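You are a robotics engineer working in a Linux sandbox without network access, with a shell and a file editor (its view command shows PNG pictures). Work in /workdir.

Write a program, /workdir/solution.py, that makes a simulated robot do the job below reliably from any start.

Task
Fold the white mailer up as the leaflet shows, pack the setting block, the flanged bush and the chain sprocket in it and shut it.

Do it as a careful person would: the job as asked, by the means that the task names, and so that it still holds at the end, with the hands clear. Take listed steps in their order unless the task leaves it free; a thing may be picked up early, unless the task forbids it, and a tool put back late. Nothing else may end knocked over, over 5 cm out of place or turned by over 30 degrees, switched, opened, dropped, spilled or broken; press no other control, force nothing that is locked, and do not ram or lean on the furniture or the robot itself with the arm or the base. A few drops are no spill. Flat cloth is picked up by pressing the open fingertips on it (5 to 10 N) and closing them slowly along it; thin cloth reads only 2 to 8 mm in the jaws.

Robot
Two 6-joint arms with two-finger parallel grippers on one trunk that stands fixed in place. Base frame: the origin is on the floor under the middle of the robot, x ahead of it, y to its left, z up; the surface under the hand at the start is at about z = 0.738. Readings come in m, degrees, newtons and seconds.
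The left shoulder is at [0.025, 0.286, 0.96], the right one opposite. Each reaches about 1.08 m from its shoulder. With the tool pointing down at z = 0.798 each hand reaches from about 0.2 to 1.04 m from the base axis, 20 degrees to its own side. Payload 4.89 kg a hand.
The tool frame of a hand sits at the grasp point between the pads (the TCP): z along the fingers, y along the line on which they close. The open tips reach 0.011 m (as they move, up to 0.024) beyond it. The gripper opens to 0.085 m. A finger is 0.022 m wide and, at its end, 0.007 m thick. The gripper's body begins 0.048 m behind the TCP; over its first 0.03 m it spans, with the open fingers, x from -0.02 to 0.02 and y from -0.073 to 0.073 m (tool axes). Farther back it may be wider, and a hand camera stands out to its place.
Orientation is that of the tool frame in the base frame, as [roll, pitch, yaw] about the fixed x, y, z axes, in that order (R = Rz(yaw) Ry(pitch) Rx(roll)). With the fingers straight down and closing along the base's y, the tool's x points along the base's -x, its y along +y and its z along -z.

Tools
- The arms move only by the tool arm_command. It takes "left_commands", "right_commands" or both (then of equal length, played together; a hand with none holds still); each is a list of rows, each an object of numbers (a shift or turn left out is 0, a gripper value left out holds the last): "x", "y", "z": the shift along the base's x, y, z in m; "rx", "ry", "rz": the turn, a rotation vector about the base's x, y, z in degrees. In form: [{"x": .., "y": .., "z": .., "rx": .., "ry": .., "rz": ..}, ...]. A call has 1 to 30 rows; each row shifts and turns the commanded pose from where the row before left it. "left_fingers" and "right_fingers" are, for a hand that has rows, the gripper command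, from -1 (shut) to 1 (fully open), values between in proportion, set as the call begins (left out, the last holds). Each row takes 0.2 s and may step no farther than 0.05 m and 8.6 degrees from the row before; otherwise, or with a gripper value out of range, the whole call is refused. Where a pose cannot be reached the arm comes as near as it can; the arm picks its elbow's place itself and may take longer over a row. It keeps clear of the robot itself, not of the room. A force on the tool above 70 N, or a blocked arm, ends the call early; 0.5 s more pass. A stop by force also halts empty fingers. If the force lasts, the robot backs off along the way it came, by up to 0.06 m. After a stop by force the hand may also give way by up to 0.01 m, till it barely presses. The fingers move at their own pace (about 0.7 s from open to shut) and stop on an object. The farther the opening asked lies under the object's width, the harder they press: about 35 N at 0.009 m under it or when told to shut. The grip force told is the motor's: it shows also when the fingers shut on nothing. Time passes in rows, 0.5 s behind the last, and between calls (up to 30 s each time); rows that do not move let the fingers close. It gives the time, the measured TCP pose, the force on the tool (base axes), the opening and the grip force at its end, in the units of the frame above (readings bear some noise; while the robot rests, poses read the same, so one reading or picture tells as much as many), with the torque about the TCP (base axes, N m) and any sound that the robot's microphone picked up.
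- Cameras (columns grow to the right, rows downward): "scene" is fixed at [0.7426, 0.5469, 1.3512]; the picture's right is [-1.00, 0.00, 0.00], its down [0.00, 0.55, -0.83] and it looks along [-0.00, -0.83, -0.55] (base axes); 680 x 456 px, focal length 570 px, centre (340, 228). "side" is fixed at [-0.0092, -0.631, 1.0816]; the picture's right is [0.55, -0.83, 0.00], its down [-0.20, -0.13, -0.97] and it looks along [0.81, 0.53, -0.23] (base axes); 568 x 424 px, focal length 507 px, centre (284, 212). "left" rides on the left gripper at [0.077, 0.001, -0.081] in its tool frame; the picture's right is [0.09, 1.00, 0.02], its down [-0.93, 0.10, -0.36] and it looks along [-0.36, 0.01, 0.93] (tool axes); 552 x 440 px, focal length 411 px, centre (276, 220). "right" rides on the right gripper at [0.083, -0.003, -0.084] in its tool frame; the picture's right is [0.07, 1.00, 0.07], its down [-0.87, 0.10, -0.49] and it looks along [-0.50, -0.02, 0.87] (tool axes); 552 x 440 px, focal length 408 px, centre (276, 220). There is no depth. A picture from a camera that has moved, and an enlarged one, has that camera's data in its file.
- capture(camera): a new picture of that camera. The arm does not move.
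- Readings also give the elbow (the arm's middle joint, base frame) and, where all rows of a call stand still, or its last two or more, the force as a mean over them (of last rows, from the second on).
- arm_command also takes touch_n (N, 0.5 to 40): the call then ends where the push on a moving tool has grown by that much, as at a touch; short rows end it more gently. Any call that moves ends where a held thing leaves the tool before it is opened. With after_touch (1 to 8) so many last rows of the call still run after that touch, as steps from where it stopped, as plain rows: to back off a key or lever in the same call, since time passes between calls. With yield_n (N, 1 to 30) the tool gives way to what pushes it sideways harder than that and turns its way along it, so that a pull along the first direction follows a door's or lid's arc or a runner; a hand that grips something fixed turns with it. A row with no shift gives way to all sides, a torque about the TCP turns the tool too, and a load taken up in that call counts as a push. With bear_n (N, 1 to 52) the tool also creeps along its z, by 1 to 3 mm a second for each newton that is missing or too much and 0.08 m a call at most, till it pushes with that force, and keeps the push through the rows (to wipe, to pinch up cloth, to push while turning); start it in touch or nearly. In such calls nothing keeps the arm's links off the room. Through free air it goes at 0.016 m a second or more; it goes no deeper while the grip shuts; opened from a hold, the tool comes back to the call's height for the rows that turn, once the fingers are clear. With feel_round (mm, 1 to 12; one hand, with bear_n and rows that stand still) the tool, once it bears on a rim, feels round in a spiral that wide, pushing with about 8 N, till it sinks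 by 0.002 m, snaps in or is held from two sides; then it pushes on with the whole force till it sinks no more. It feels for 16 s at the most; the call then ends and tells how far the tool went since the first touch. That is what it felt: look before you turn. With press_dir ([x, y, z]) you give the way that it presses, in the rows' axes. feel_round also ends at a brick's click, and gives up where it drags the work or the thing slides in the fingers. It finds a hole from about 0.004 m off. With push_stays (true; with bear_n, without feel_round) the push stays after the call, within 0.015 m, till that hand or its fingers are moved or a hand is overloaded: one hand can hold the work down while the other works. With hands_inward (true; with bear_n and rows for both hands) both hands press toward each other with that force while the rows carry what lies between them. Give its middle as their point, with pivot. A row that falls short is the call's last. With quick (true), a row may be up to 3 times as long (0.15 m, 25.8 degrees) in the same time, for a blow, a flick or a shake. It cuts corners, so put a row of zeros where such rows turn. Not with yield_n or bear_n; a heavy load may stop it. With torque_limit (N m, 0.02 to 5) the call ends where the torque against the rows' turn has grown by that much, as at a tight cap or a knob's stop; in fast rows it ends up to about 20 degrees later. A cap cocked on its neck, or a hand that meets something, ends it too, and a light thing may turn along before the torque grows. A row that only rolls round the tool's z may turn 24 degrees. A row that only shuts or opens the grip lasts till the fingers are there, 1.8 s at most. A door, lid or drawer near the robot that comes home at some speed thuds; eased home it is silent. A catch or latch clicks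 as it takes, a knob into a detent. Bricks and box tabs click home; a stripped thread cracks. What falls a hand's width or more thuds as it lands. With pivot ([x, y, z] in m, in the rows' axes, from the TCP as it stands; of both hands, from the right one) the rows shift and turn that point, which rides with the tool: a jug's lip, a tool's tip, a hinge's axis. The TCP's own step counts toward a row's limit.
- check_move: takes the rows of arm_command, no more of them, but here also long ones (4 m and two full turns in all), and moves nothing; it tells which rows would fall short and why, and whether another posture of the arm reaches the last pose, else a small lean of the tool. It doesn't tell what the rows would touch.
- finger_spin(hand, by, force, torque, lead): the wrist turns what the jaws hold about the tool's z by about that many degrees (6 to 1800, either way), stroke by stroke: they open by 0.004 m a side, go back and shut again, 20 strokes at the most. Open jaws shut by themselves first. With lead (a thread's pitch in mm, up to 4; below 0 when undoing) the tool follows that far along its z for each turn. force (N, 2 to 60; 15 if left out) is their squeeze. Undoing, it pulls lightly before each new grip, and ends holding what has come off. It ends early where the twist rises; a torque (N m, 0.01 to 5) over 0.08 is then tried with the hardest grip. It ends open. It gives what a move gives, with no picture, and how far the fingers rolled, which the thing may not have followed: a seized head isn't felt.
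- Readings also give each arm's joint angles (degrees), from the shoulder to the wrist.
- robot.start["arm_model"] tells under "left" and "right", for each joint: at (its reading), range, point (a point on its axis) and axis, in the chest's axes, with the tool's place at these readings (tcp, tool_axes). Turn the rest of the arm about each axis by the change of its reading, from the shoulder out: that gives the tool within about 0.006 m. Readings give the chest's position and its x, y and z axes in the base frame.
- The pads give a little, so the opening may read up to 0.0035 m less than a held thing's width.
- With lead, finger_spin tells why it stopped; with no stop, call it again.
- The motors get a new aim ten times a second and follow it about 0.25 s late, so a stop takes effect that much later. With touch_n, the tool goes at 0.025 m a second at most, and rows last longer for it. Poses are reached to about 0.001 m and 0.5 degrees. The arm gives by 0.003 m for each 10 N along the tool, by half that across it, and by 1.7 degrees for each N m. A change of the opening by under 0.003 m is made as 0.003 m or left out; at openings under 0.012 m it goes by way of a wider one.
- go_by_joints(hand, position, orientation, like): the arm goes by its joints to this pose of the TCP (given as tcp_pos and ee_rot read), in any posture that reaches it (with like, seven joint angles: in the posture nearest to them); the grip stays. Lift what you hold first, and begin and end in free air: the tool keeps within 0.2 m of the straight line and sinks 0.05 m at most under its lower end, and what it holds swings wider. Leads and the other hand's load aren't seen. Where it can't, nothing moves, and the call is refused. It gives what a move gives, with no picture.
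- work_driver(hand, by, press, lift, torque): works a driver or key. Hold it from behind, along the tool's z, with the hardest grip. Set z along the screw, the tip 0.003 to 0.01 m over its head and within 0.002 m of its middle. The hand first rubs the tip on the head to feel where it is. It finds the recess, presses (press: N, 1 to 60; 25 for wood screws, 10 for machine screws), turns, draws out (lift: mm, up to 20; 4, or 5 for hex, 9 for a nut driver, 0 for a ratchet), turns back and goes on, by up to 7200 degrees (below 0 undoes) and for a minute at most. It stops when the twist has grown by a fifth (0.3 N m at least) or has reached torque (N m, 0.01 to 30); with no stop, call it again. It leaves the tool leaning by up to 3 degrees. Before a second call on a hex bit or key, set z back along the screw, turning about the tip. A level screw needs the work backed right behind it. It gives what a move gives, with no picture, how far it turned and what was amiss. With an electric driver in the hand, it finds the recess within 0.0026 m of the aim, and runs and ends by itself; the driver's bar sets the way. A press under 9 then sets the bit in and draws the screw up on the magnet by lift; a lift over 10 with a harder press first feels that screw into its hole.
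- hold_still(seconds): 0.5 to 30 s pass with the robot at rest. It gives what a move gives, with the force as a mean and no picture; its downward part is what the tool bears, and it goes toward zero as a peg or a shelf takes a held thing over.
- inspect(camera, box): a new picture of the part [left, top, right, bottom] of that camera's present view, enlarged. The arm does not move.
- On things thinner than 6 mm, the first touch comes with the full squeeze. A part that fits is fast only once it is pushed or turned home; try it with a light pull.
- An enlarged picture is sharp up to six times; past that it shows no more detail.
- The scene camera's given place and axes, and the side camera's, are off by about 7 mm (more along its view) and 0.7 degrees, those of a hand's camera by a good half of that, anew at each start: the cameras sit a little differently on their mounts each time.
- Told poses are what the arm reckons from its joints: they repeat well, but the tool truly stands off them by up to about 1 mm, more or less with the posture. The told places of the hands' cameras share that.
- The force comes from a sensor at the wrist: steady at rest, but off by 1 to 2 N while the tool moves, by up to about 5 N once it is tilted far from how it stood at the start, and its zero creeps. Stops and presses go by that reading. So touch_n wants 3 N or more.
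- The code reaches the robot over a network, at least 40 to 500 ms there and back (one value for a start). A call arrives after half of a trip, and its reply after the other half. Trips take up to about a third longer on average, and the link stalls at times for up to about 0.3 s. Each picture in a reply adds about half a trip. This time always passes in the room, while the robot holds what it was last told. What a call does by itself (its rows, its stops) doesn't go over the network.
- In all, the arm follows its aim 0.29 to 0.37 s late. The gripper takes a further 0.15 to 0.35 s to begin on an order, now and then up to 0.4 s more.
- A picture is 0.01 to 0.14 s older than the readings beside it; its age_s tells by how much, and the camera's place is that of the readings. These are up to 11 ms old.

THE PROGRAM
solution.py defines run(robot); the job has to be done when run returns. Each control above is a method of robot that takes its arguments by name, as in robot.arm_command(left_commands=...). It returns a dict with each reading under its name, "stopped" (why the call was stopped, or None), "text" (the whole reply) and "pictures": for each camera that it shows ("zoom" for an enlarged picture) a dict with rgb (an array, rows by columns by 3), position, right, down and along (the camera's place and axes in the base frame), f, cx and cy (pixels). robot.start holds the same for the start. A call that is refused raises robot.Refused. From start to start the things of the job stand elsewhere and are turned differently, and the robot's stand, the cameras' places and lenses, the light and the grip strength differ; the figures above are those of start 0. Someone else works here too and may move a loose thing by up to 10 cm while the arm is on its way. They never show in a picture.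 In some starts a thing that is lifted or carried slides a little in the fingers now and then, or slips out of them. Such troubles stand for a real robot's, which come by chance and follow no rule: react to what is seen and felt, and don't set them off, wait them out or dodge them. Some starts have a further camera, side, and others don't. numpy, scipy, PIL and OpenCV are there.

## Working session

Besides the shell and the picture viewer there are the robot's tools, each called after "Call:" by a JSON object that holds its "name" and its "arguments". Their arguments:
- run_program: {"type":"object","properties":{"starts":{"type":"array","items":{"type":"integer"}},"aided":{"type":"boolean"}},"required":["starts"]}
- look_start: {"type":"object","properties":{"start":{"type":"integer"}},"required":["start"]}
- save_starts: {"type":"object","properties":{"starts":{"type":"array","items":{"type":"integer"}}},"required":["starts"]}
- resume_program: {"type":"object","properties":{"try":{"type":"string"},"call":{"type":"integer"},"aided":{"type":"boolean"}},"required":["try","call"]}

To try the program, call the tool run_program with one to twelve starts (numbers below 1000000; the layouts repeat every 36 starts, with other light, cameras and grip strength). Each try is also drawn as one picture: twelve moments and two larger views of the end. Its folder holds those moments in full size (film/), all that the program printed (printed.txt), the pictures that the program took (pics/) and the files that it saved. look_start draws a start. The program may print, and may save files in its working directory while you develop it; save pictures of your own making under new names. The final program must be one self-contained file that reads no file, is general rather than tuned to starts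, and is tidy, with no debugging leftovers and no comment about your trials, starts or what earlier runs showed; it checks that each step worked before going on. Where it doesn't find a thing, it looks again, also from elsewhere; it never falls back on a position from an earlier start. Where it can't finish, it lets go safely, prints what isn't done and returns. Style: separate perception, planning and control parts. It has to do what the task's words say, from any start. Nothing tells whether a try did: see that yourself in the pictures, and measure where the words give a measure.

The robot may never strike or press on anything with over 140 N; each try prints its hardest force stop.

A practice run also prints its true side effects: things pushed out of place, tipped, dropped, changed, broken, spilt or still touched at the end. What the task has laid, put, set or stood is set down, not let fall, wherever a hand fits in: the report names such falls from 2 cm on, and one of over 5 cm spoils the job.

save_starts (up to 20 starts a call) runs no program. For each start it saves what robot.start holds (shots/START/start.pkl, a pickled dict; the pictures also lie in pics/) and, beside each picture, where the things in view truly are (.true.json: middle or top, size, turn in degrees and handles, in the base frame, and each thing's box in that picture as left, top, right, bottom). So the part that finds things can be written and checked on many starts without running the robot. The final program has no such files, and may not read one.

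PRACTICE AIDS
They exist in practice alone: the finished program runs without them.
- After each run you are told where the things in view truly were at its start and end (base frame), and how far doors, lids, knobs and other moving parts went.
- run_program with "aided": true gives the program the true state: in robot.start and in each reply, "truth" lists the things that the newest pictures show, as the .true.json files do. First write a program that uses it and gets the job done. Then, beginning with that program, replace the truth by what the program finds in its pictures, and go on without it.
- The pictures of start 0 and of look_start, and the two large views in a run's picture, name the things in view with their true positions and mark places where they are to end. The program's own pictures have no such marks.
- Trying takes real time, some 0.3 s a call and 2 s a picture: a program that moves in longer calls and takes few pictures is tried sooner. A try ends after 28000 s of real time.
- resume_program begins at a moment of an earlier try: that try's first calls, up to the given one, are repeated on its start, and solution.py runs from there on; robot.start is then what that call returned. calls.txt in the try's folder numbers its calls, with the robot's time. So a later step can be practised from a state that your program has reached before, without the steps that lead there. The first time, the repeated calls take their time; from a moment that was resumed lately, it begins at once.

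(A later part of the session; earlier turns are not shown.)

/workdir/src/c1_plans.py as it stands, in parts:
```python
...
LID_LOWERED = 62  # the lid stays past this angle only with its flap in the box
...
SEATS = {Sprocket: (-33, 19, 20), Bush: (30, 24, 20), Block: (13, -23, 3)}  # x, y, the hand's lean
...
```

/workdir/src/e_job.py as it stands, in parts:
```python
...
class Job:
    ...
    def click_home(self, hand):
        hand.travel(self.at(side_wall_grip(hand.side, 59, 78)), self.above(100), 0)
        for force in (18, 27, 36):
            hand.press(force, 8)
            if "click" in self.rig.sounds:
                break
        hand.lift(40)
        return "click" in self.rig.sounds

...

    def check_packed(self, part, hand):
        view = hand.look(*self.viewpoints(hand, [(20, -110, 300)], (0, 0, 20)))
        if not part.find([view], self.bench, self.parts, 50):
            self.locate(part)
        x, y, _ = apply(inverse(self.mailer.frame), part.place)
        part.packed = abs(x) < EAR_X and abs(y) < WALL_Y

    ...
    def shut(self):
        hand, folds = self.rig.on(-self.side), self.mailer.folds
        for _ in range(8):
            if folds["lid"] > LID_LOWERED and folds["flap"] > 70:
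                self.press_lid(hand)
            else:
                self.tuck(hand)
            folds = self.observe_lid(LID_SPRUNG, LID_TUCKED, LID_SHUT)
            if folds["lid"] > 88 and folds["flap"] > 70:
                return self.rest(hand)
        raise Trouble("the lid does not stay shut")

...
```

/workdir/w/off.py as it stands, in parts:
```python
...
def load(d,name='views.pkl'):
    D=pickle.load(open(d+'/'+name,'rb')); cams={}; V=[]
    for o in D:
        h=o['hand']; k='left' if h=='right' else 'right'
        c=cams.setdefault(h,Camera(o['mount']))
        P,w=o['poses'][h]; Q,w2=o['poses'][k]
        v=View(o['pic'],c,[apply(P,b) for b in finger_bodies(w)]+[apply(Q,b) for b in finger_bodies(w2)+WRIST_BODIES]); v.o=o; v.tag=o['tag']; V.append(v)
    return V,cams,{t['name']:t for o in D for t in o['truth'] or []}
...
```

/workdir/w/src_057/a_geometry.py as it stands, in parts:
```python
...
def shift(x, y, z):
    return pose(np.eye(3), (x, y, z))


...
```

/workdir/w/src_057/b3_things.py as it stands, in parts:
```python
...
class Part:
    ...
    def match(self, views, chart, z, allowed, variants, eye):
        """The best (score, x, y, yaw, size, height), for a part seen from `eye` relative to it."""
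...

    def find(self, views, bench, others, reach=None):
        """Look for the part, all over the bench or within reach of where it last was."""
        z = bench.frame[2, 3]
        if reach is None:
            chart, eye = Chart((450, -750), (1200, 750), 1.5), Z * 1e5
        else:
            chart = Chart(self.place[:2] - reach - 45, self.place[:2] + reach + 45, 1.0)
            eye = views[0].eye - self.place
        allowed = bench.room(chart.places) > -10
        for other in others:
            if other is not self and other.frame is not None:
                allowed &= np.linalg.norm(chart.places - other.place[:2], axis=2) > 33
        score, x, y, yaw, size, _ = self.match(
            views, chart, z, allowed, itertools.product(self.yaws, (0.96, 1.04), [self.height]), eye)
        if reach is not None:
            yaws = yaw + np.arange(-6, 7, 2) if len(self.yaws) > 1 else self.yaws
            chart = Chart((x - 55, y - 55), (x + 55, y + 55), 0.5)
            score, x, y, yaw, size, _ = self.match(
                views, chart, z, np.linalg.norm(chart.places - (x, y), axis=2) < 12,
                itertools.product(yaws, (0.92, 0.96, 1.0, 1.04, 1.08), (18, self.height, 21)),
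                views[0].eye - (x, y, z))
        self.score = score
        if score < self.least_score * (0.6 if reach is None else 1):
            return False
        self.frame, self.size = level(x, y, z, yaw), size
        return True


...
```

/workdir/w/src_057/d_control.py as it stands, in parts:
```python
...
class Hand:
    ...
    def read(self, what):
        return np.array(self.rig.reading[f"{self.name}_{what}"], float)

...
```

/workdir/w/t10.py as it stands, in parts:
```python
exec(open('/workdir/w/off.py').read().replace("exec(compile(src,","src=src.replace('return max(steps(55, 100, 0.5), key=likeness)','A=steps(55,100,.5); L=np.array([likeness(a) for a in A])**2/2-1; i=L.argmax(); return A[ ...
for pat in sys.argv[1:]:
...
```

```bash
cd /workdir; grep -c -E 'FIXED|NOT SEEN' runs/058*/log.txt; for d in runs/058*; do echo $d $(grep -o 'agr [0-9.]*' $d/log.txt | sort | head -3) seat $(grep -c 'seat_tab.*w6[01]\|seat_tab.*w59' $d/log.txt) $(grep 'SEE' $d/log.txt | tail -3 | grep -o 'lid=.* flap=[^ ]*'); done; cat w/rl.py; python w/rl.py 058_start37 | cut -c1-200 | head -60
```

```text
runs/058_start37/log.txt:1
runs/058_start42/log.txt:1
runs/058_start44/log.txt:1
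runs/058_start46/log.txt:1
runs/058_start47/log.txt:0
runs/058_start48/log.txt:1
runs/058_start37 agr 0.83 agr 0.89 agr 0.90 seat 4 lid=0/1 flap=47/47 lid=82/82 flap=83/97 lid=92/92 flap=89/88
runs/058_start42 agr 0.83 agr 0.87 agr 0.87 seat 4 lid=2/0 flap=47/47 lid=82/81 flap=82/97 lid=94/92 flap=89/88
runs/058_start44 agr 0.87 agr 0.88 agr 0.88 seat 4 lid=2/-0 flap=44/45 lid=83/81 flap=81/97 lid=92/92 flap=89/88
runs/058_start46 agr 0.88 agr 0.90 agr 0.92 seat 4 lid=0/0 flap=47/47 lid=82/82 flap=82/97 lid=92/92 flap=89/88
runs/058_start47 agr 0.86 agr 0.87 agr 0.91 seat 4 lid=1/0 flap=47/48 lid=82/80 flap=94/98 lid=92/92 flap=89/88
runs/058_start48 agr 0.79 agr 0.87 agr 0.89 seat 4 lid=2/0 flap=40/41 lid=81/79 flap=79/98 lid=93/92 flap=81/88
import sys,re,glob,numpy as np
# compact roll trace: per call outer/top/inner, tab x,z
for run in sys.argv[1:]:
  for f in sorted(glob.glob(f'/workdir/runs/{run}*/log.txt')):
    L=open(f).read().split('\n'); print(f.split('/')[-2]); last=None; o=[]
    for a,b in zip(L,L[1:]):
        m=re.match(r'\s+(\d+) \S+ (roll_side|roll_over|seat_tab|click_home)( bear_n| touch_n)? ([lr]) \[(.*?)\].*F\[(.*?)\] w(\S+)(.*)',a)
        if not m: continue
        s=m[4]; A=[re.search(s+k+r'=(\S+)',b) for k in('outer','top','inner')]
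        if s!=last and o: print('  ',last,' | '.join(o)); o=[]
        last=s; F=[float(v) for v in m[6].split()]; P=[float(v) for v in m[5].split()]
        if P[0]*P[0]>1e4: continue
        t=f"{m[1]} x{abs(P[0]):.1f} z{P[2]:.1f} w{float(m[7]):.1f} F{F[2]:.0f}"+(' CLICK' if 'click' in m[8] else '')
        if all(A):
            A=[float(x[1]) for x in A]; c=np.radians(np.cumsum(A)); l=np.array([50,6,50.3])
            t+=f" {A[0]}/{A[1]}/{A[2]} ({83+l@np.cos(c):.1f},{1.5+l@np.sin(c):.2f})"
        o.append(t)
    print('  ',last,' | '.join(o))
058_start37
   r 256 x83.8 z22.8 w50.8 F3 90.6/98.5/46.0 (47.8,9.29) | 258 x79.1 z19.4 w30.0 F4 89.9/98.4/58.8 (57.6,4.30) | 260 x80.4 z21.3 w9.2 F7 90.1/71.3/108.9 (77.5,3.11) | 262 x80.7 z21.3 w9.2 F1 90.0/71.3
   l 322 x84.0 z23.8 w50.4 F3 90.5/99.5/46.9 (49.2,8.32) | 324 x79.2 z20.3 w30.8 F5 89.8/98.9/58.3 (57.6,4.29) | 326 x81.6 z22.5 w9.2 F7 90.0/69.6/110.5 (77.5,3.29) | 328 x80.6 z22.4 w9.2 F0 90.2/69.5
```

View /workdir/runs/058_start47/film.png

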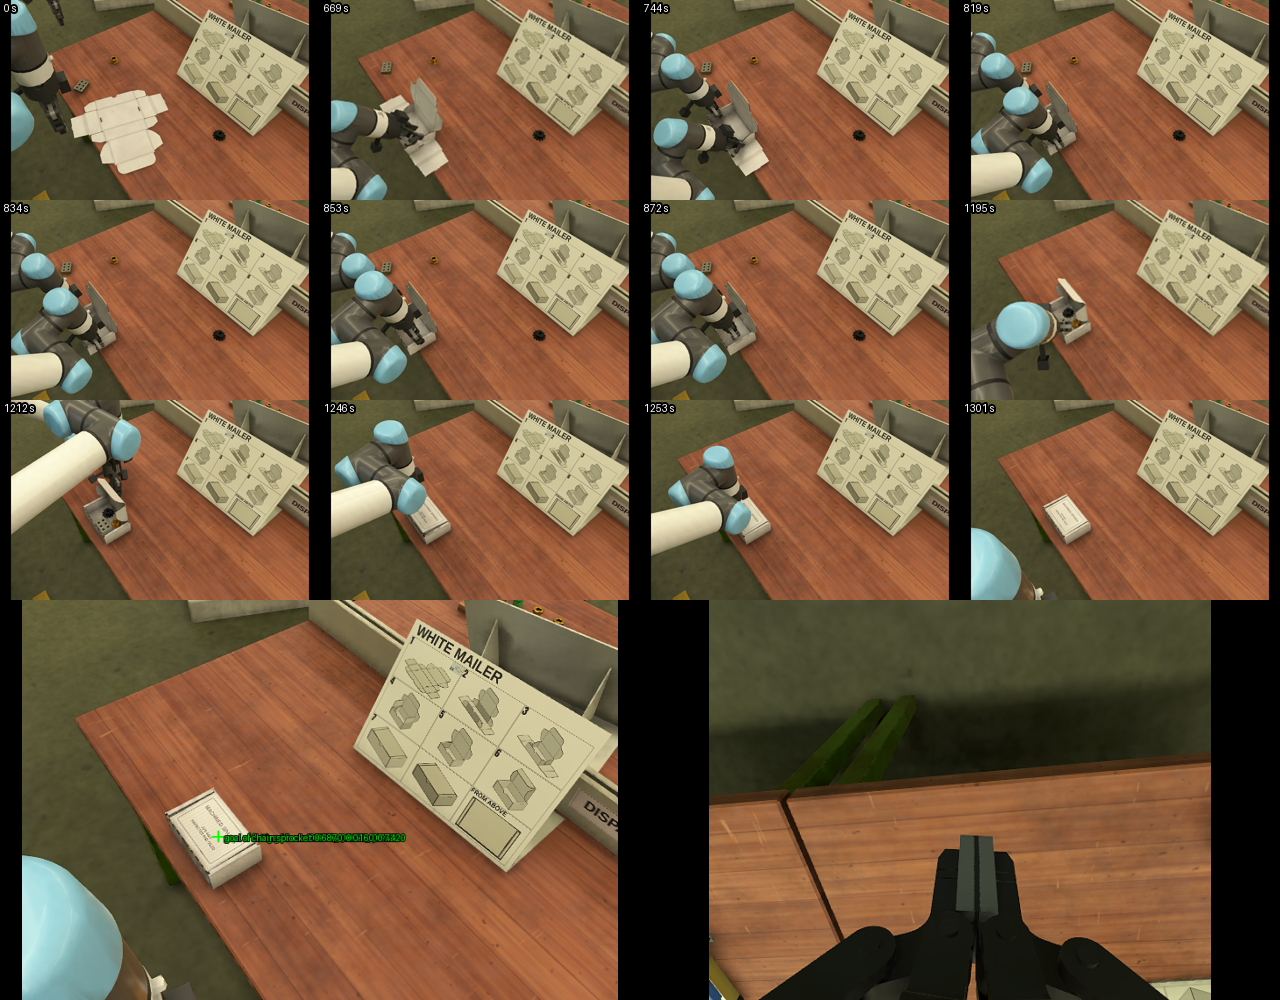

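```bash
cd /workdir && python w/rl.py 058 | sed -E 's/^(   [lr]) [^|]*\|[^|]*\|[^|]*\|/\1/; s/[0-9]+ x[0-9.]+ //g' | cut -c1-420
```

```text
058_start37
   r z21.3 w9.2 F1 90.0/71.3/108.9 (77.5,3.12) | z20.9 w9.7 F3 90.2/72.3/108.0 (77.5,3.01) | z20.9 w9.2 F5 90.3/72.3/108.0 (77.5,3.00) | z20.9 w9.2 F10 90.4/72.3/108.0 (77.5,2.99) | z20.9 w9.2 F12 90.4/72.3/108.0 (77.5,2.99) | z20.9 w9.2 F15 90.4/72.3/107.9 (77.4,2.99) | z20.9 w9.2 F19 90.4/72.4/107.8 (77.4,2.98) | z21.0 w9.2 F20 90.4/72.5/107.7 (77.4,2.97) | z20.9 w9.2 F24 90.4/72.6/107.6 (77.4,2.96) | z20.9 w9.2 F2
   l z22.4 w9.2 F0 90.2/69.5/110.6 (77.5,3.28) | z22.1 w9.2 F4 90.3/69.7/110.4 (77.5,3.25) | z21.8 w9.2 F6 90.2/69.8/110.3 (77.5,3.25) | z21.4 w9.2 F10 90.1/70.0/110.1 (77.4,3.24) | z21.0 w9.2 F8 90.1/70.2/109.9 (77.4,3.22) | z20.6 w9.2 F11 90.1/70.5/109.7 (77.5,3.19) | z19.9 w9.2 F13 90.1/70.8/109.3 (77.4,3.16) | z19.4 w9.2 F9 90.1/71.1/109.1 (77.5,3.13) | z19.3 w9.2 F2 90.0/71.2/109.0 (77.5,3.13) | z18.6 w60.8 F0 8
058_start42
   l z21.4 w9.3 F-1 90.0/69.9/110.2 (77.5,3.26) | z20.5 w9.3 F1 90.0/70.0/110.2 (77.5,3.25) | z20.5 w9.3 F5 90.0/70.0/110.1 (77.4,3.25) | z20.5 w9.3 F7 90.0/70.0/110.1 (77.4,3.25) | z20.5 w9.3 F10 90.0/70.0/110.1 (77.4,3.25) | z20.5 w9.3 F14 90.0/70.0/110.1 (77.4,3.25) | z20.5 w9.3 F16 90.0/70.0/110.1 (77.4,3.25) | z20.4 w9.3 F20 90.1/70.0/110.1 (77.4,3.24) | z20.4 w9.3 F22 90.1/70.1/110.0 (77.4,3.23) | z20.4 w9.3 F2
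   r z21.5 w9.3 F-1 90.0/69.6/110.5 (77.5,3.29) | z21.4 w9.3 F5 90.0/69.4/110.7 (77.5,3.31) | z21.2 w9.3 F8 90.0/69.4/110.7 (77.5,3.31) | z21.1 w9.3 F8 90.0/69.4/110.7 (77.5,3.31) | z20.9 w9.3 F11 90.0/69.5/110.6 (77.5,3.30) | z20.7 w9.3 F13 90.0/69.7/110.4 (77.5,3.28) | z20.6 w9.3 F17 90.0/69.9/110.2 (77.5,3.26) | z20.2 w9.3 F18 90.1/70.2/110.0 (77.5,3.22) | z20.0 w9.3 F21 90.1/70.5/109.7 (77.5,3.19) | z19.8 w9.3 F2
058_start44
   l z22.4 w9.6 F3 90.0/70.4/109.8 (77.5,3.21) | z22.2 w9.6 F2 90.0/70.3/109.8 (77.4,3.22) | z22.1 w9.6 F8 90.0/70.4/109.8 (77.5,3.21) | z22.1 w9.6 F10 90.0/70.4/109.7 (77.4,3.21) | z22.0 w9.6 F13 90.0/70.4/109.7 (77.4,3.21) | z22.0 w9.6 F17 90.0/70.5/109.7 (77.5,3.20) | z22.0 w9.6 F19 90.0/70.6/109.6 (77.5,3.19) | z22.0 w9.6 F24 90.0/70.7/109.5 (77.5,3.18) | z22.0 w9.6 F26 90.0/70.8/109.4 (77.5,3.17) | z21.9 w9.6 F2
   r z21.7 w9.2 F1 90.0/71.8/108.5 (77.6,3.07) | z20.9 w9.2 F1 90.0/72.5/107.8 (77.5,3.00) | z20.4 w9.2 F2 90.0/73.2/107.1 (77.5,2.93) | z19.9 w9.2 F6 89.9/73.7/106.6 (77.5,2.89) | z19.7 w9.2 F4 89.9/74.1/106.2 (77.5,2.85) | z19.3 w9.2 F4 90.0/74.5/105.8 (77.5,2.80) | z18.7 w9.2 F3 89.8/75.1/105.2 (77.5,2.76) | z18.5 w9.2 F4 90.0/75.4/105.0 (77.5,2.71) | z18.4 w60.5 F0 89.6/76.7/102.2 (76.2,2.64) | z80.0 w60.5 F0 89.
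058_start46
   l z22.0 w9.5 F0 90.1/70.7/109.4 (77.4,3.17) | z21.6 w9.5 F1 90.2/70.7/109.4 (77.4,3.16) | z21.6 w9.5 F5 90.4/70.6/109.5 (77.4,3.15) | z21.6 w9.5 F7 90.3/70.6/109.5 (77.4,3.16) | z21.6 w9.5 F12 90.3/70.7/109.5 (77.5,3.15) | z21.6 w9.5 F14 90.4/70.7/109.5 (77.5,3.15) | z21.6 w9.5 F19 90.4/70.7/109.4 (77.4,3.14) | z21.5 w9.5 F21 90.4/70.7/109.4 (77.4,3.14) | z21.3 w9.5 F23 90.4/70.8/109.3 (77.4,3.13) | z21.3 w9.5 F28
   r z22.0 w9.2 F0 90.0/70.3/109.8 (77.4,3.22) | z21.8 w9.2 F4 90.0/70.3/109.8 (77.4,3.22) | z21.8 w9.2 F6 90.0/70.3/109.8 (77.4,3.22) | z21.6 w9.2 F8 90.0/70.6/109.6 (77.5,3.19) | z21.3 w9.2 F11 90.0/70.9/109.2 (77.4,3.16) | z21.1 w9.2 F13 90.0/71.4/108.8 (77.5,3.11) | z20.9 w9.2 F18 90.0/71.9/108.4 (77.6,3.06) | z20.6 w9.2 F19 90.0/72.4/107.8 (77.5,3.01) | z20.5 w9.2 F17 90.0/73.0/107.2 (77.4,2.95) | z20.2 w9.5 F22
058_start47
   l z22.0 w9.3 F-2 89.9/70.3/109.8 (77.4,3.23) | z21.2 w9.3 F-0 90.0/70.4/109.7 (77.4,3.21) | z21.2 w9.3 F4 90.0/70.5/109.7 (77.5,3.20) | z21.2 w9.3 F6 90.0/70.5/109.7 (77.5,3.20) | z21.1 w9.3 F8 90.0/70.5/109.6 (77.4,3.20) | z21.1 w9.3 F10 90.1/70.6/109.5 (77.4,3.18) | z21.0 w9.3 F14 90.1/70.7/109.4 (77.4,3.17) | z21.0 w9.3 F15 90.2/70.9/109.3 (77.5,3.14) | z20.9 w9.3 F16 90.2/71.0/109.1 (77.4,3.13) | z20.8 w9.3 F1
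   r z21.9 w9.3 F-1 90.0/69.4/110.7 (77.5,3.31) | z20.8 w9.3 F2 90.0/69.5/110.6 (77.5,3.30) | z20.7 w9.3 F6 90.0/69.5/110.6 (77.5,3.30) | z20.6 w9.3 F7 90.0/69.5/110.6 (77.5,3.30) | z20.4 w9.3 F9 90.0/69.6/110.5 (77.5,3.29) | z20.3 w9.3 F9 90.0/69.8/110.3 (77.5,3.27) | z20.2 w9.3 F11 90.0/70.0/110.2 (77.5,3.25) | z20.1 w9.3 F14 90.0/70.2/109.9 (77.4,3.23) | z19.9 w9.3 F14 90.0/70.5/109.7 (77.5,3.20) | z19.9 w9.3 F14 
058_start48
   l z21.6 w9.5 F0 89.9/71.8/108.4 (77.5,3.08) | z21.6 w9.5 F3 89.9/71.8/108.4 (77.5,3.08) | z21.4 w9.5 F10 90.0/71.9/108.3 (77.5,3.06) | z21.4 w9.5 F8 90.0/71.9/108.3 (77.5,3.06) | z21.4 w9.5 F14 90.0/71.9/108.3 (77.5,3.06) | z21.4 w9.5 F17 90.0/72.0/108.2 (77.5,3.05) | z21.3 w9.5 F18 90.0/72.2/108.1 (77.6,3.03) | z21.2 w9.5 F23 90.0/72.3/107.9 (77.5,3.02) | z21.2 w9.5 F25 89.9/72.5/107.7 (77.5,3.01) | z21.1 w9.5 F2
   r z21.3 w9.1 F1 90.0/70.1/110.1 (77.5,3.24) | z20.7 w9.1 F1 90.1/70.1/110.0 (77.4,3.23) | z20.2 w9.1 F4 90.0/70.2/110.0 (77.5,3.23) | z19.9 w9.1 F8 90.2/70.3/109.8 (77.4,3.20) | z19.8 w9.1 F6 90.0/70.5/109.6 (77.4,3.20) | z19.6 w9.1 F11 90.2/70.7/109.5 (77.5,3.16) | z19.0 w9.1 F11 90.0/71.0/109.2 (77.5,3.15) | z18.6 w9.1 F12 90.0/71.1/109.1 (77.5,3.14) | z18.6 w9.1 F12 90.0/71.3/108.9 (77.5,3.12) | z18.5 w9.1 F10 
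```

```bash
cd /workdir && cat > w/rs.sh <<'EOF'
python w/rl.py "$@" | python -c "
import sys,re
for l in sys.stdin:
    if not l.startswith(' '): print(l.strip()); continue
    P=[re.sub(r'\d+ x\S+ ','',p) for p in l.strip().split(' | ')]
    I=[i for i,p in enumerate(P) if re.search(r'w(59|60|61)',p)]
    print(' ',l.strip()[0],' | '.join(p for i,p in enumerate(P) if i+1 in I and i not in I or i in I and i-1 in I or 'CLICK' in p))
"
EOF
sh w/rs.sh 058
```

```text
058_start37
  r z20.1 w9.2 F4 90.1/77.4/103.1 (77.6,2.50) | z79.7 w59.6 F-0 89.6/77.6/101.4 (76.3,2.54) | z53.2 w0.0 F17 CLICK 89.6/95.0/84.1 (76.2,0.73)
  l z19.3 w9.2 F2 90.0/71.2/109.0 (77.5,3.13) | z81.2 w60.8 F1 89.6/75.3/103.6 (76.2,2.78) | z54.0 w0.0 F18 CLICK 89.4/94.9/84.4 (76.4,0.76)
058_start42
  l z20.4 w9.6 F5 90.0/71.4/108.8 (77.5,3.11) | z78.7 w60.2 F-0 89.6/74.0/104.9 (76.3,2.91) | z53.6 w0.0 F18 CLICK 89.9/94.5/84.6 (76.2,0.75)
  r z18.0 w9.3 F4 90.0/74.6/105.7 (77.5,2.79) | z79.7 w60.5 F-1 89.6/75.6/103.3 (76.2,2.75) | z52.8 w0.0 F18 CLICK 89.5/94.9/84.4 (76.4,0.75)
058_start44
  l z21.8 w9.6 F2 89.9/71.7/108.5 (77.5,3.09) | z81.1 w60.1 F0 89.6/74.7/104.2 (76.3,2.84) | z53.3 w0.0 F17 CLICK 90.1/94.0/85.1 (76.2,0.78)
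  r z18.5 w9.2 F4 90.0/75.4/105.0 (77.5,2.71) | z80.0 w60.5 F0 89.6/77.1/101.8 (76.2,2.60) | z52.7 w0.0 F18 CLICK 89.5/94.9/84.3 (76.3,0.75)
058_start46
  l z20.9 w9.5 F3 90.0/75.1/105.3 (77.6,2.74) | z80.1 w60.5 F0 89.6/76.0/102.9 (76.2,2.71) | z53.3 w0.0 F17 CLICK 90.3/94.4/84.7 (76.2,0.71)
  r z19.2 w9.5 F3 89.8/76.9/103.5 (77.5,2.58) | z79.7 w59.9 F-0 89.6/77.2/101.8 (76.3,2.58) | z53.1 w0.0 F18 CLICK 89.6/94.9/84.2 (76.2,0.74)
058_start47
  l z19.2 w9.6 F25 CLICK 90.0/80.1/100.4 (77.5,2.23) | z19.2 w9.6 F2 89.9/80.4/100.1 (77.5,2.21) | z80.2 w60.3 F-1 89.5/80.2/98.8 (76.2,2.29)
  r z19.0 w9.3 F2 90.0/73.0/107.3 (77.5,2.95) | z80.2 w60.3 F-1 89.6/75.0/103.8 (76.2,2.81) | z52.6 w0.0 F18 CLICK 89.7/95.0/84.8 (76.8,0.71)
058_start48
  l z20.0 w9.5 F3 89.7/79.9/100.6 (77.5,2.28) | z80.3 w60.5 F-0 89.5/80.0/99.0 (76.2,2.31) | z53.0 w0.0 F19 CLICK 89.7/94.6/84.5 (76.2,0.76)
  r z18.2 w9.1 F3 90.0/71.6/108.6 (77.5,3.09) | z79.5 w59.8 F0 89.6/74.9/103.9 (76.2,2.82) | z51.9 w0.0 F18 CLICK 89.4/95.0/84.1 (76.2,0.75)
```

```bash
cd /workdir && cat > w/pm.py <<'EOF'
import sys,re,glob,numpy as np
for run in sys.argv[1:]:
  for f in sorted(glob.glob(f'/workdir/runs/{run}*/log.txt')):
    last={}; o=[]; moved=0; takes=0; sc={}
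    for l in open(f):
        if ' set_down' in l: moved=1
        if 'left the tool' in l and (' carry_in' in l or ' park' in l or 'set_down' in l): o.append('SLIP')
        m=re.match(r'PART #(\d+) (\w+ \w+) (True|False) (\S+)(?: \[(.*?)\])?',l)
        if not m: continue
        n=m[2].split()[1]
        if m[3]=='False': o.append(f'{n}#{m[1]} notfound {m[4]}'); continue
        p=np.array(m[5].split(),float)[:2]
        if n in last: sc[n]=min(sc.get(n,9),float(m[4]))
        if n in last and np.linalg.norm(p-last[n])>7 and not moved: o.append(f'{n}#{m[1]} jump {np.linalg.norm(p-last[n]):.0f}')
        takes+=moved; moved=0; last[n]=p
    print(f.split('/')[-2],takes,sc,*o)
EOF
python w/pm.py 056 057 058; grep -A1 'click_home' runs/058_start47/log.txt | grep -o 'ltop=[0-9.]*' | head -6 | tr '\n' ' '
```

```text
056_start37 1 {'sprocket': 0.89, 'bush': 0.88, 'block': 0.58}
056_start38 1 {'sprocket': 0.89, 'bush': 0.86, 'block': 0.58}
056_start39 0 {'sprocket': 0.91, 'bush': 0.84, 'block': 0.57}
056_start41 6 {'sprocket': 0.82, 'bush': 0.7, 'block': 0.42} block#78 notfound 0.33
056_start42 2 {'sprocket': 0.86, 'bush': 0.84, 'block': 0.56}
056_start43 4 {'sprocket': 0.75, 'bush': 0.7, 'block': 0.39}
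057_start37 1 {'sprocket': 0.89, 'bush': 0.87, 'block': 0.57}
057_start38 4 {'sprocket': 0.79, 'bush': 0.68, 'block': 0.39}
057_start39 3 {'sprocket': 0.81, 'bush': 0.68, 'block': 0.41}
057_start41 6 {'sprocket': 0.81, 'bush': 0.69, 'block': 0.41} block#80 notfound 0.32
057_start42 2 {'sprocket': 0.85, 'bush': 0.84, 'block': 0.56}
058_start37 5 {'sprocket': 0.79, 'bush': 0.75, 'block': 0.44} block#69 notfound 0.06 block#70 jump 92
058_start42 5 {'sprocket': 0.73, 'bush': 0.72, 'block': 0.42}
058_start44 4 {'sprocket': 0.74, 'bush': 0.73, 'block': 0.48}
058_start46 4 {'sprocket': 0.8, 'bush': 0.71, 'block': 0.46}
058_start47 4 {'sprocket': 0.72, 'bush': 0.65, 'block': 0.38}
058_start48 4 {'sprocket': 0.83, 'bush': 0.73, 'block': 0.38} block#71 jump 36 block#74 jump 18
ltop=80.2 ltop=80.2 ltop=94.1 ltop=94.0 ltop=94.3 ltop=94.3 
```

```bash
cd /workdir && grep -E 'PART.*block' runs/058_start37/log.txt | tail -7 | cut -c1-150; echo; grep -E 'PART.*block' runs/058_start48/log.txt | tail -12| cut -c1-150; echo;  grep -E 'PART.*block' runs/057_start41/log.txt | tail -4| cut -c1-150
```

```text
PART #70 setting block True 0.5 [1021.5  220.2  733.1] 44 0.92 err [-0.5  0.2]
PART #73 setting block True 0.59 [1022.   220.2  733.1] 44 0.96 err [-0.   0.2]
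PART #74 setting block True 0.58 [1022.   220.2  733.1] 44 0.96 err [-0.   0.2]
PART #75 setting block True 0.59 [959.2 230.4 733.1] 44 0.96 err [-0.8  0.4]
PART #78 setting block True 0.6 [959.2 230.4 733.1] 44 0.96 err [-0.8  0.4]
PART #79 setting block True 0.62 [959.2 230.9 733.1] 44 0.96 err [-0.8  0.9]
PART #80 setting block True 0.44 [694.4 -19.3 733.1] 80 0.96 err [ 0.4 -0.3]

PART #9 setting block True 0.36 [829.5 432.  744.5] 170 1.04 err [-1.5  1. ]
PART #12 setting block True 0.54 [829.5 433.5 744.5] 168 1.04 err [-1.5  2.5]
PART #70 setting block True 0.54 [830.  431.5 744.5] 170 1.04 err [-1.   0.5]
PART #71 setting block True 0.38 [865.  422.5 744.5] 170 1.0 err [-18.    3.5]
PART #74 setting block True 0.54 [882.5 419.5 744.5] 170 1.04 err [-0.5  0.5]
PART #77 setting block True 0.55 [882.5 419.5 744.5] 170 1.04 err [-0.5  0.5]
PART #78 setting block True 0.55 [882.5 419.  744.5] 170 1.04 err [-0.5  0. ]
PART #79 setting block True 0.44 [694.2   0.  744.5] 98 1.08 err [0.2 2. ]

PART #78 setting block True 0.53 [967.4 330.7 731.2] 90 1.04 err [ 0.4 -0.3]
PART #79 setting block True 0.56 [967.4 330.7 731.2] 90 1.04 err [ 0.4 -0.3]
PART #80 setting block False 0.32
PART #81 setting block True 0.41 [681.6 -25.7 731.2] 76 1.08 err [1.6 0.3]
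```

```bash
cd /workdir && cat > w/raw.py <<'EOF'
import sys,glob,pickle,cv2,numpy as np
ims=[]
for a in sys.argv[1:]:
    r,i=a.split(':'); D=pickle.load(open(glob.glob('runs/'+r+'*')[0]+'/views.pkl','rb'))
    ims+=[np.asarray(D[int(j)]['pic']['rgb'])[:,:,::-1].astype('u1') for j in i.split(',')]
nc=min(len(ims),3 if len(ims)!=4 else 2)
while len(ims)%nc: ims.append(ims[0]*0)
cv2.imwrite('w/a.png',np.vstack([np.hstack(ims[i:i+nc]) for i in range(0,len(ims),nc)]))
EOF
python w/raw.py 057_start41:80,81 058_start48:71; grep -h -E 'PART.*block' runs/058_start47/log.txt | tail -2
```

```text
PART #72 setting block True 0.58 [627.2 368.5 739.4] 68 1.04 err [1.2 0.5]
PART #73 setting block True 0.38 [661.1  -3.3 739.4] 98 1.08 err [ 1.1 -0.3]
```

View /workdir/w/a.png

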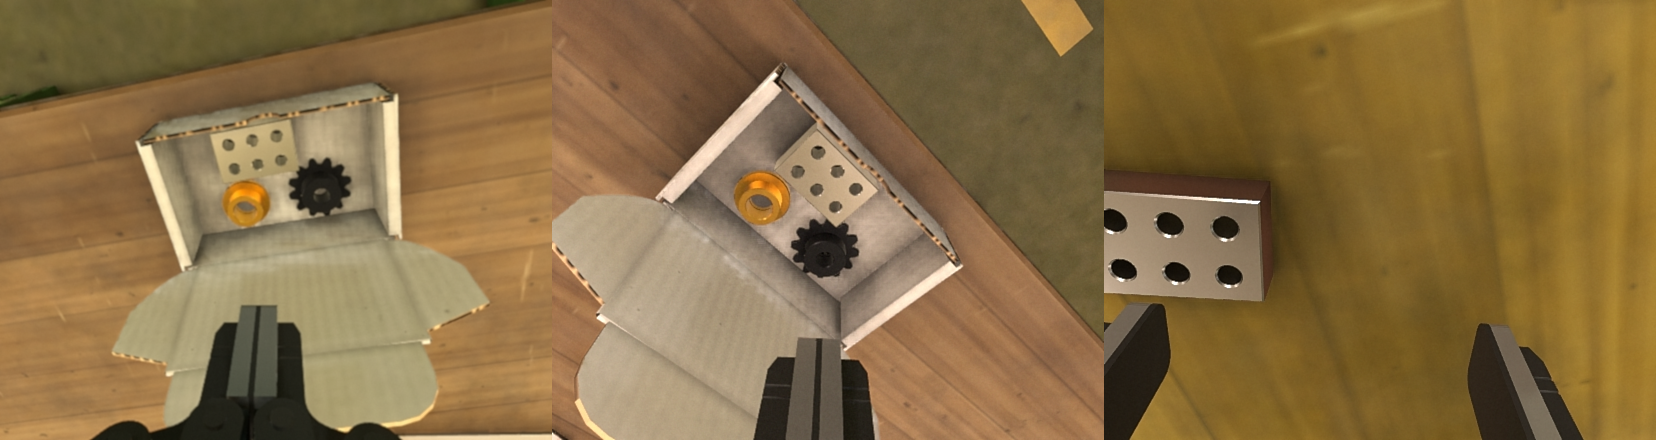

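```bash
cd /workdir && cat > w/t11.py <<'EOF'
exec(open('/workdir/w/off.py').read())
class B: pass
for d in sorted(glob.glob('runs/058*')+glob.glob('runs/057_start41')):
    V,cams,T=load(d); o=[]; F=None
    for v in V:
        if 'fit' in v.o: F=v.o['fit'][0]
        if v.tag[-1]!='check_packed': continue
        v.camera.error=v.o['error']; v.camera.wood=v.o['wood']; b=B(); b.frame=F; b.room=lambda p:p[...,0]*0
        P=[k() for k in SEATS]; n=len(o)
        for p in P: p.frame=F@shift(*SEATS[type(p)][:2],0)
        s=[]
        for i in (n,n+1)[:3-n]:
            P[i].find([v],b,P[:i],50); s.append('%s %.2f'%(P[i].name[-6:],P[i].score))
        o.append(' absent:'.join(s))
    print(d[5:],' | '.join(o))
EOF
python w/t11.py; cat src/[a-e]*.py | awk 'length>100' | wc -l; cat src/[a-e]*.py | awk 'length>105' | wc -l; python -m pyflakes --version; python -m black --version
```

```text
057_start41 rocket 0.81 absent:d bush 0.15 | d bush 0.69 absent: block 0.14 |  block 0.32
058_start37 rocket 0.79 absent:d bush 0.18 | d bush 0.75 absent: block 0.14 |  block 0.44
058_start42 rocket 0.73 absent:d bush 0.19 | d bush 0.72 absent: block 0.13 |  block 0.42
058_start44 rocket 0.74 absent:d bush 0.18 | d bush 0.73 absent: block 0.16 |  block 0.48
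058_start46 rocket 0.80 absent:d bush 0.18 | d bush 0.71 absent: block 0.14 |  block 0.46
058_start47 rocket 0.74 absent:d bush 0.12 | d bush 0.65 absent: block 0.14 |  block 0.38
058_start48 rocket 0.83 absent:d bush 0.17 | d bush 0.73 absent: block 0.16 |  block 0.44
24
2
python3.13: No module named pyflakes
python3.13: No module named black
```

```bash
cd /workdir && for d in runs/056_start4[13] runs/057_start{38,39,41} runs/058*; do echo $d $(grep 'set_down touch_n' $d/log.txt | sed -E 's/.*touch_n [lr] \[[ -]*[0-9.]+ +-?[0-9.]+ +(-?[0-9.]+) *\].* w([0-9.]+).*/z\1,w\2/'); done; grep -h -i -E 'slid|slip|moved' runs/058*/printed.txt runs/058*/calls.txt | head; ls runs/058_start37
```

```text
runs/056_start41 z7.5,w30.7 z7.7,w28.3 z4.5,w59.2 z12.9,w31.2 z13.,w28.3 z6.8,w59.2
runs/056_start43 z7.1,w31.2 z12.3,w31.2 z12.3,w28.8 z6.7,w56.5
runs/057_start38 z7.5,w30.0 z12.1,w30.0 z12.9,w28.1 z8.,w53.3
runs/057_start39 z13.5,w28.8 z12.8,w27.2 z7.3,w53.2
runs/057_start41 z7.3,w30.7 z8.5,w28.3 z4.8,w59.2 z12.6,w31.2 z12.7,w28.3 z6.7,w59.2
runs/058_start37 z6.7,w53.6 z12.9,w28.8 z11.8,w27.2 z6.6,w53.6 z8.1,w53.6
runs/058_start42 z7.7,w31.7 z7.8,w29.4 z12.7,w31.7 z12.1,w29.4 z6.6,w59.2
runs/058_start44 z8.1,w27.9 z12.6,w31.6 z12.3,w27.9 z7.6,w53.2
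runs/058_start46 z5.2,w53.3 z12.2,w29.2 z12.9,w27.5 z7.5,w53.3
runs/058_start47 z3.2,w59.7 z12.1,w27.9 z13.1,w27.6 z7.1,w59.7
runs/058_start48 z7.,w29.7 z12.,w29.7 z12.9,w27.6 z5.8,w59.5
calls.txt
film
film.png
log.txt
pics
printed.txt
solution.py
state_fold_all_ears_175.txt
state_fold_lid_edges_480.txt
state_pack_367.txt
state_raise_walls_128.txt
state_roll_sides_231.txt
state_shut_536.txt
state_slide_blank_37.txt
state_survey_0.txt
state_turn_to_front_165.txt
views.pkl
```

```bash
cd /workdir && ls shots | tr '\n' ' '; python - <<'EOF'
import json,glob
for s in (1,6,8,12):
    T={}
    for f in glob.glob(f'shots/{s}/pics/*.true.json'):
        j=json.load(open(f)); j=j if isinstance(j,list) else j.get('things',j)
        T.update({t['name']:t for t in j})
    print(s,[(k,T[k]['centre'],T[k]['yaw'],T[k].get('size')) for k in ('white mailer','setting block','flanged bush') if k in T])
EOF
```

```text
0 1 10 11 12 13 14 15 16 17 18 19 2 20 21 22 23 24 25 26 27 28 29 3 30 31 32 33 34 35 4 5 6 7 8 9 1 [('white mailer', [0.786, -0.014, 0.736], 117.0, [0.166, 0.103, 0.003]), ('setting block', [0.981, 0.16, 0.744], -137.0, [0.054, 0.036, 0.019]), ('flanged bush', [0.64, -0.335, 0.745], -166.0, [0.039, 0.039, 0.021])]
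6 [('white mailer', [0.759, 0.001, 0.737], -95.0, [0.166, 0.103, 0.003]), ('setting block', [0.861, 0.27, 0.746], 178.0, [0.059, 0.04, 0.02]), ('flanged bush', [0.678, -0.256, 0.745], 151.0, [0.043, 0.043, 0.02])]
8 [('white mailer', [0.726, 0.14, 0.733], -48.0, [0.166, 0.103, 0.003]), ('setting block', [0.707, 0.44, 0.741], -119.0, [0.053, 0.036, 0.018]), ('flanged bush', [0.905, -0.056, 0.741], -56.0, [0.04, 0.04, 0.019])]
12 [('white mailer', [0.776, 0.251, 0.745], 130.0, [0.166, 0.103, 0.003]), ('setting block', [0.831, 0.431, 0.753], 169.0, [0.06, 0.04, 0.018]), ('flanged bush', [0.87, 0.515, 0.753], 98.0, [0.04, 0.04, 0.019])]
```

```bash
cd /workdir && python - <<'EOF'
def sub(p,*pairs):
    s=open(p).read()
    for a,b in pairs:
        assert a in s,(p,a); s=s.replace(a,b)
    open(p,'w').write(s)
sub('src/b3_things.py',
("def find(self, views, bench, others, reach=None):","def find(self, views, bench, others, reach=None, strictness=1.0):"),
("(0.6 if reach is None else 1)","(0.6 if reach is None else strictness)"))
sub('src/e_job.py',
("part.find([view], self.bench, self.parts, 50)","part.find([view], self.bench, self.parts, 50, strictness=0.7)"),
("for force in (18, 27, 36):","for force in (24, 36):"),
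('if folds["lid"] > LID_LOWERED and folds["flap"] > 70:','if folds["lid"] > LID_LOWERED:'))
EOF
grep -n '.\{101,\}' src/[a-e]*.py
```

```text
src/b2_vision.py:87:    """An area on a chart. Called with points, it tells how deep they lie in it; negative outside."""
src/b2_vision.py:184:            thick = (np.sum(outward * (eyes[name] - points), 1) > 0) & ~on_crease[backed_up & ~hidden]
src/b2_vision.py:246:                                                 draw(values, rims, ahead=1), draw(values, rims, out=1)):
src/b2_vision.py:274:    """The mailer as guessed, slid and turned on the bench to where its edges suit the views best."""
src/b2_vision.py:283:        slopes = np.stack(np.gradient(blur(np.log(np.maximum(view.whiteness, 0) + 10), sigma))[::-1], 2) * sigma
src/b2_vision.py:286:            normals = unit(view.project(apply(turned, beyond)) - view.project(apply(turned, points)))
src/b3_things.py:93:            score = sum(correlate(features[..., k], kernels[..., k]) for k in range(kernels.shape[2]))
src/b3_things.py:110:            views, chart, z, allowed, itertools.product(self.yaws, (0.96, 1.04), [self.height]), eye)
src/b3_things.py:163:        """Per pixel, the squared slope of an image times the cosine and sine of twice its bearing."""
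src/c1_plans.py:44:    """The side panel to bring over the bench's edge, so that both walls lie in the wrists' range."""
src/c1_plans.py:49:    """Where the walls are raised: with a side over the edge, and turned half way toward the robot."""
src/c1_plans.py:111:    flat = tool((side * x, y, CARD / 2), (-side * c, -end * s, 0), np.array([-side * s, end * c, 0]))
src/c1_plans.py:146:    """How far to draw the ears down for upright walls; one that leans in would bar the side walls."""
src/c1_plans.py:223:                            WALL_Y - 28 * s + off * c + 8 * np.clip(3 * c, -1, 1), 115), 60, (-11, 0, 0))
src/c1_plans.py:235:    return from_side(side, (side * 25, y + 8 * np.clip(3 * cos_sin(angle)[0], -1, 1), z), 35, (11, 0, 0))
src/c1_plans.py:249:    """Open fingers over the flap's crease: one tip on the flap and, if it reaches, one on the lid."""
src/c1_plans.py:325:                options.append((min(gap, 15) - abs(yaw - easy) / 20 - lean / 8 + 5 * own_side, grasp))
src/e_job.py:114:            views = [hand.look(raised(backed(viewpoint, farther), farther)) for viewpoint in viewpoints]
src/e_job.py:272:            if abs(across) < 4 and abs(along) < 20 and abs(yaw_of(inverse(goal) @ self.mailer.frame)) < 2:
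src/e_job.py:335:            if abs(off[0, 3]) < 25 and np.abs(apply(off, [(-170, 0, 0), (170, 0, 0)])[:, 1]).max() < 6:
src/e_job.py:344:        hand.move(*self.along([ready] + [ear_push(side, end, a) for a in steps(0, EAR_OVERBEND, 10)]))
src/e_job.py:439:        """Squeeze the double wall flat and draw the inner wall down, so that its tab enters the slot."""
src/e_job.py:500:        hand.move(over(hand.side * 150, y - grasp.lean, OVER_WALLS), over(x, y - grasp.lean, OVER_WALLS),
src/e_job.py:573:        return self.observe(hand, viewpoints, ("lid", "flap", ("wing", -1), ("wing", 1)), ({}, *cases))
```

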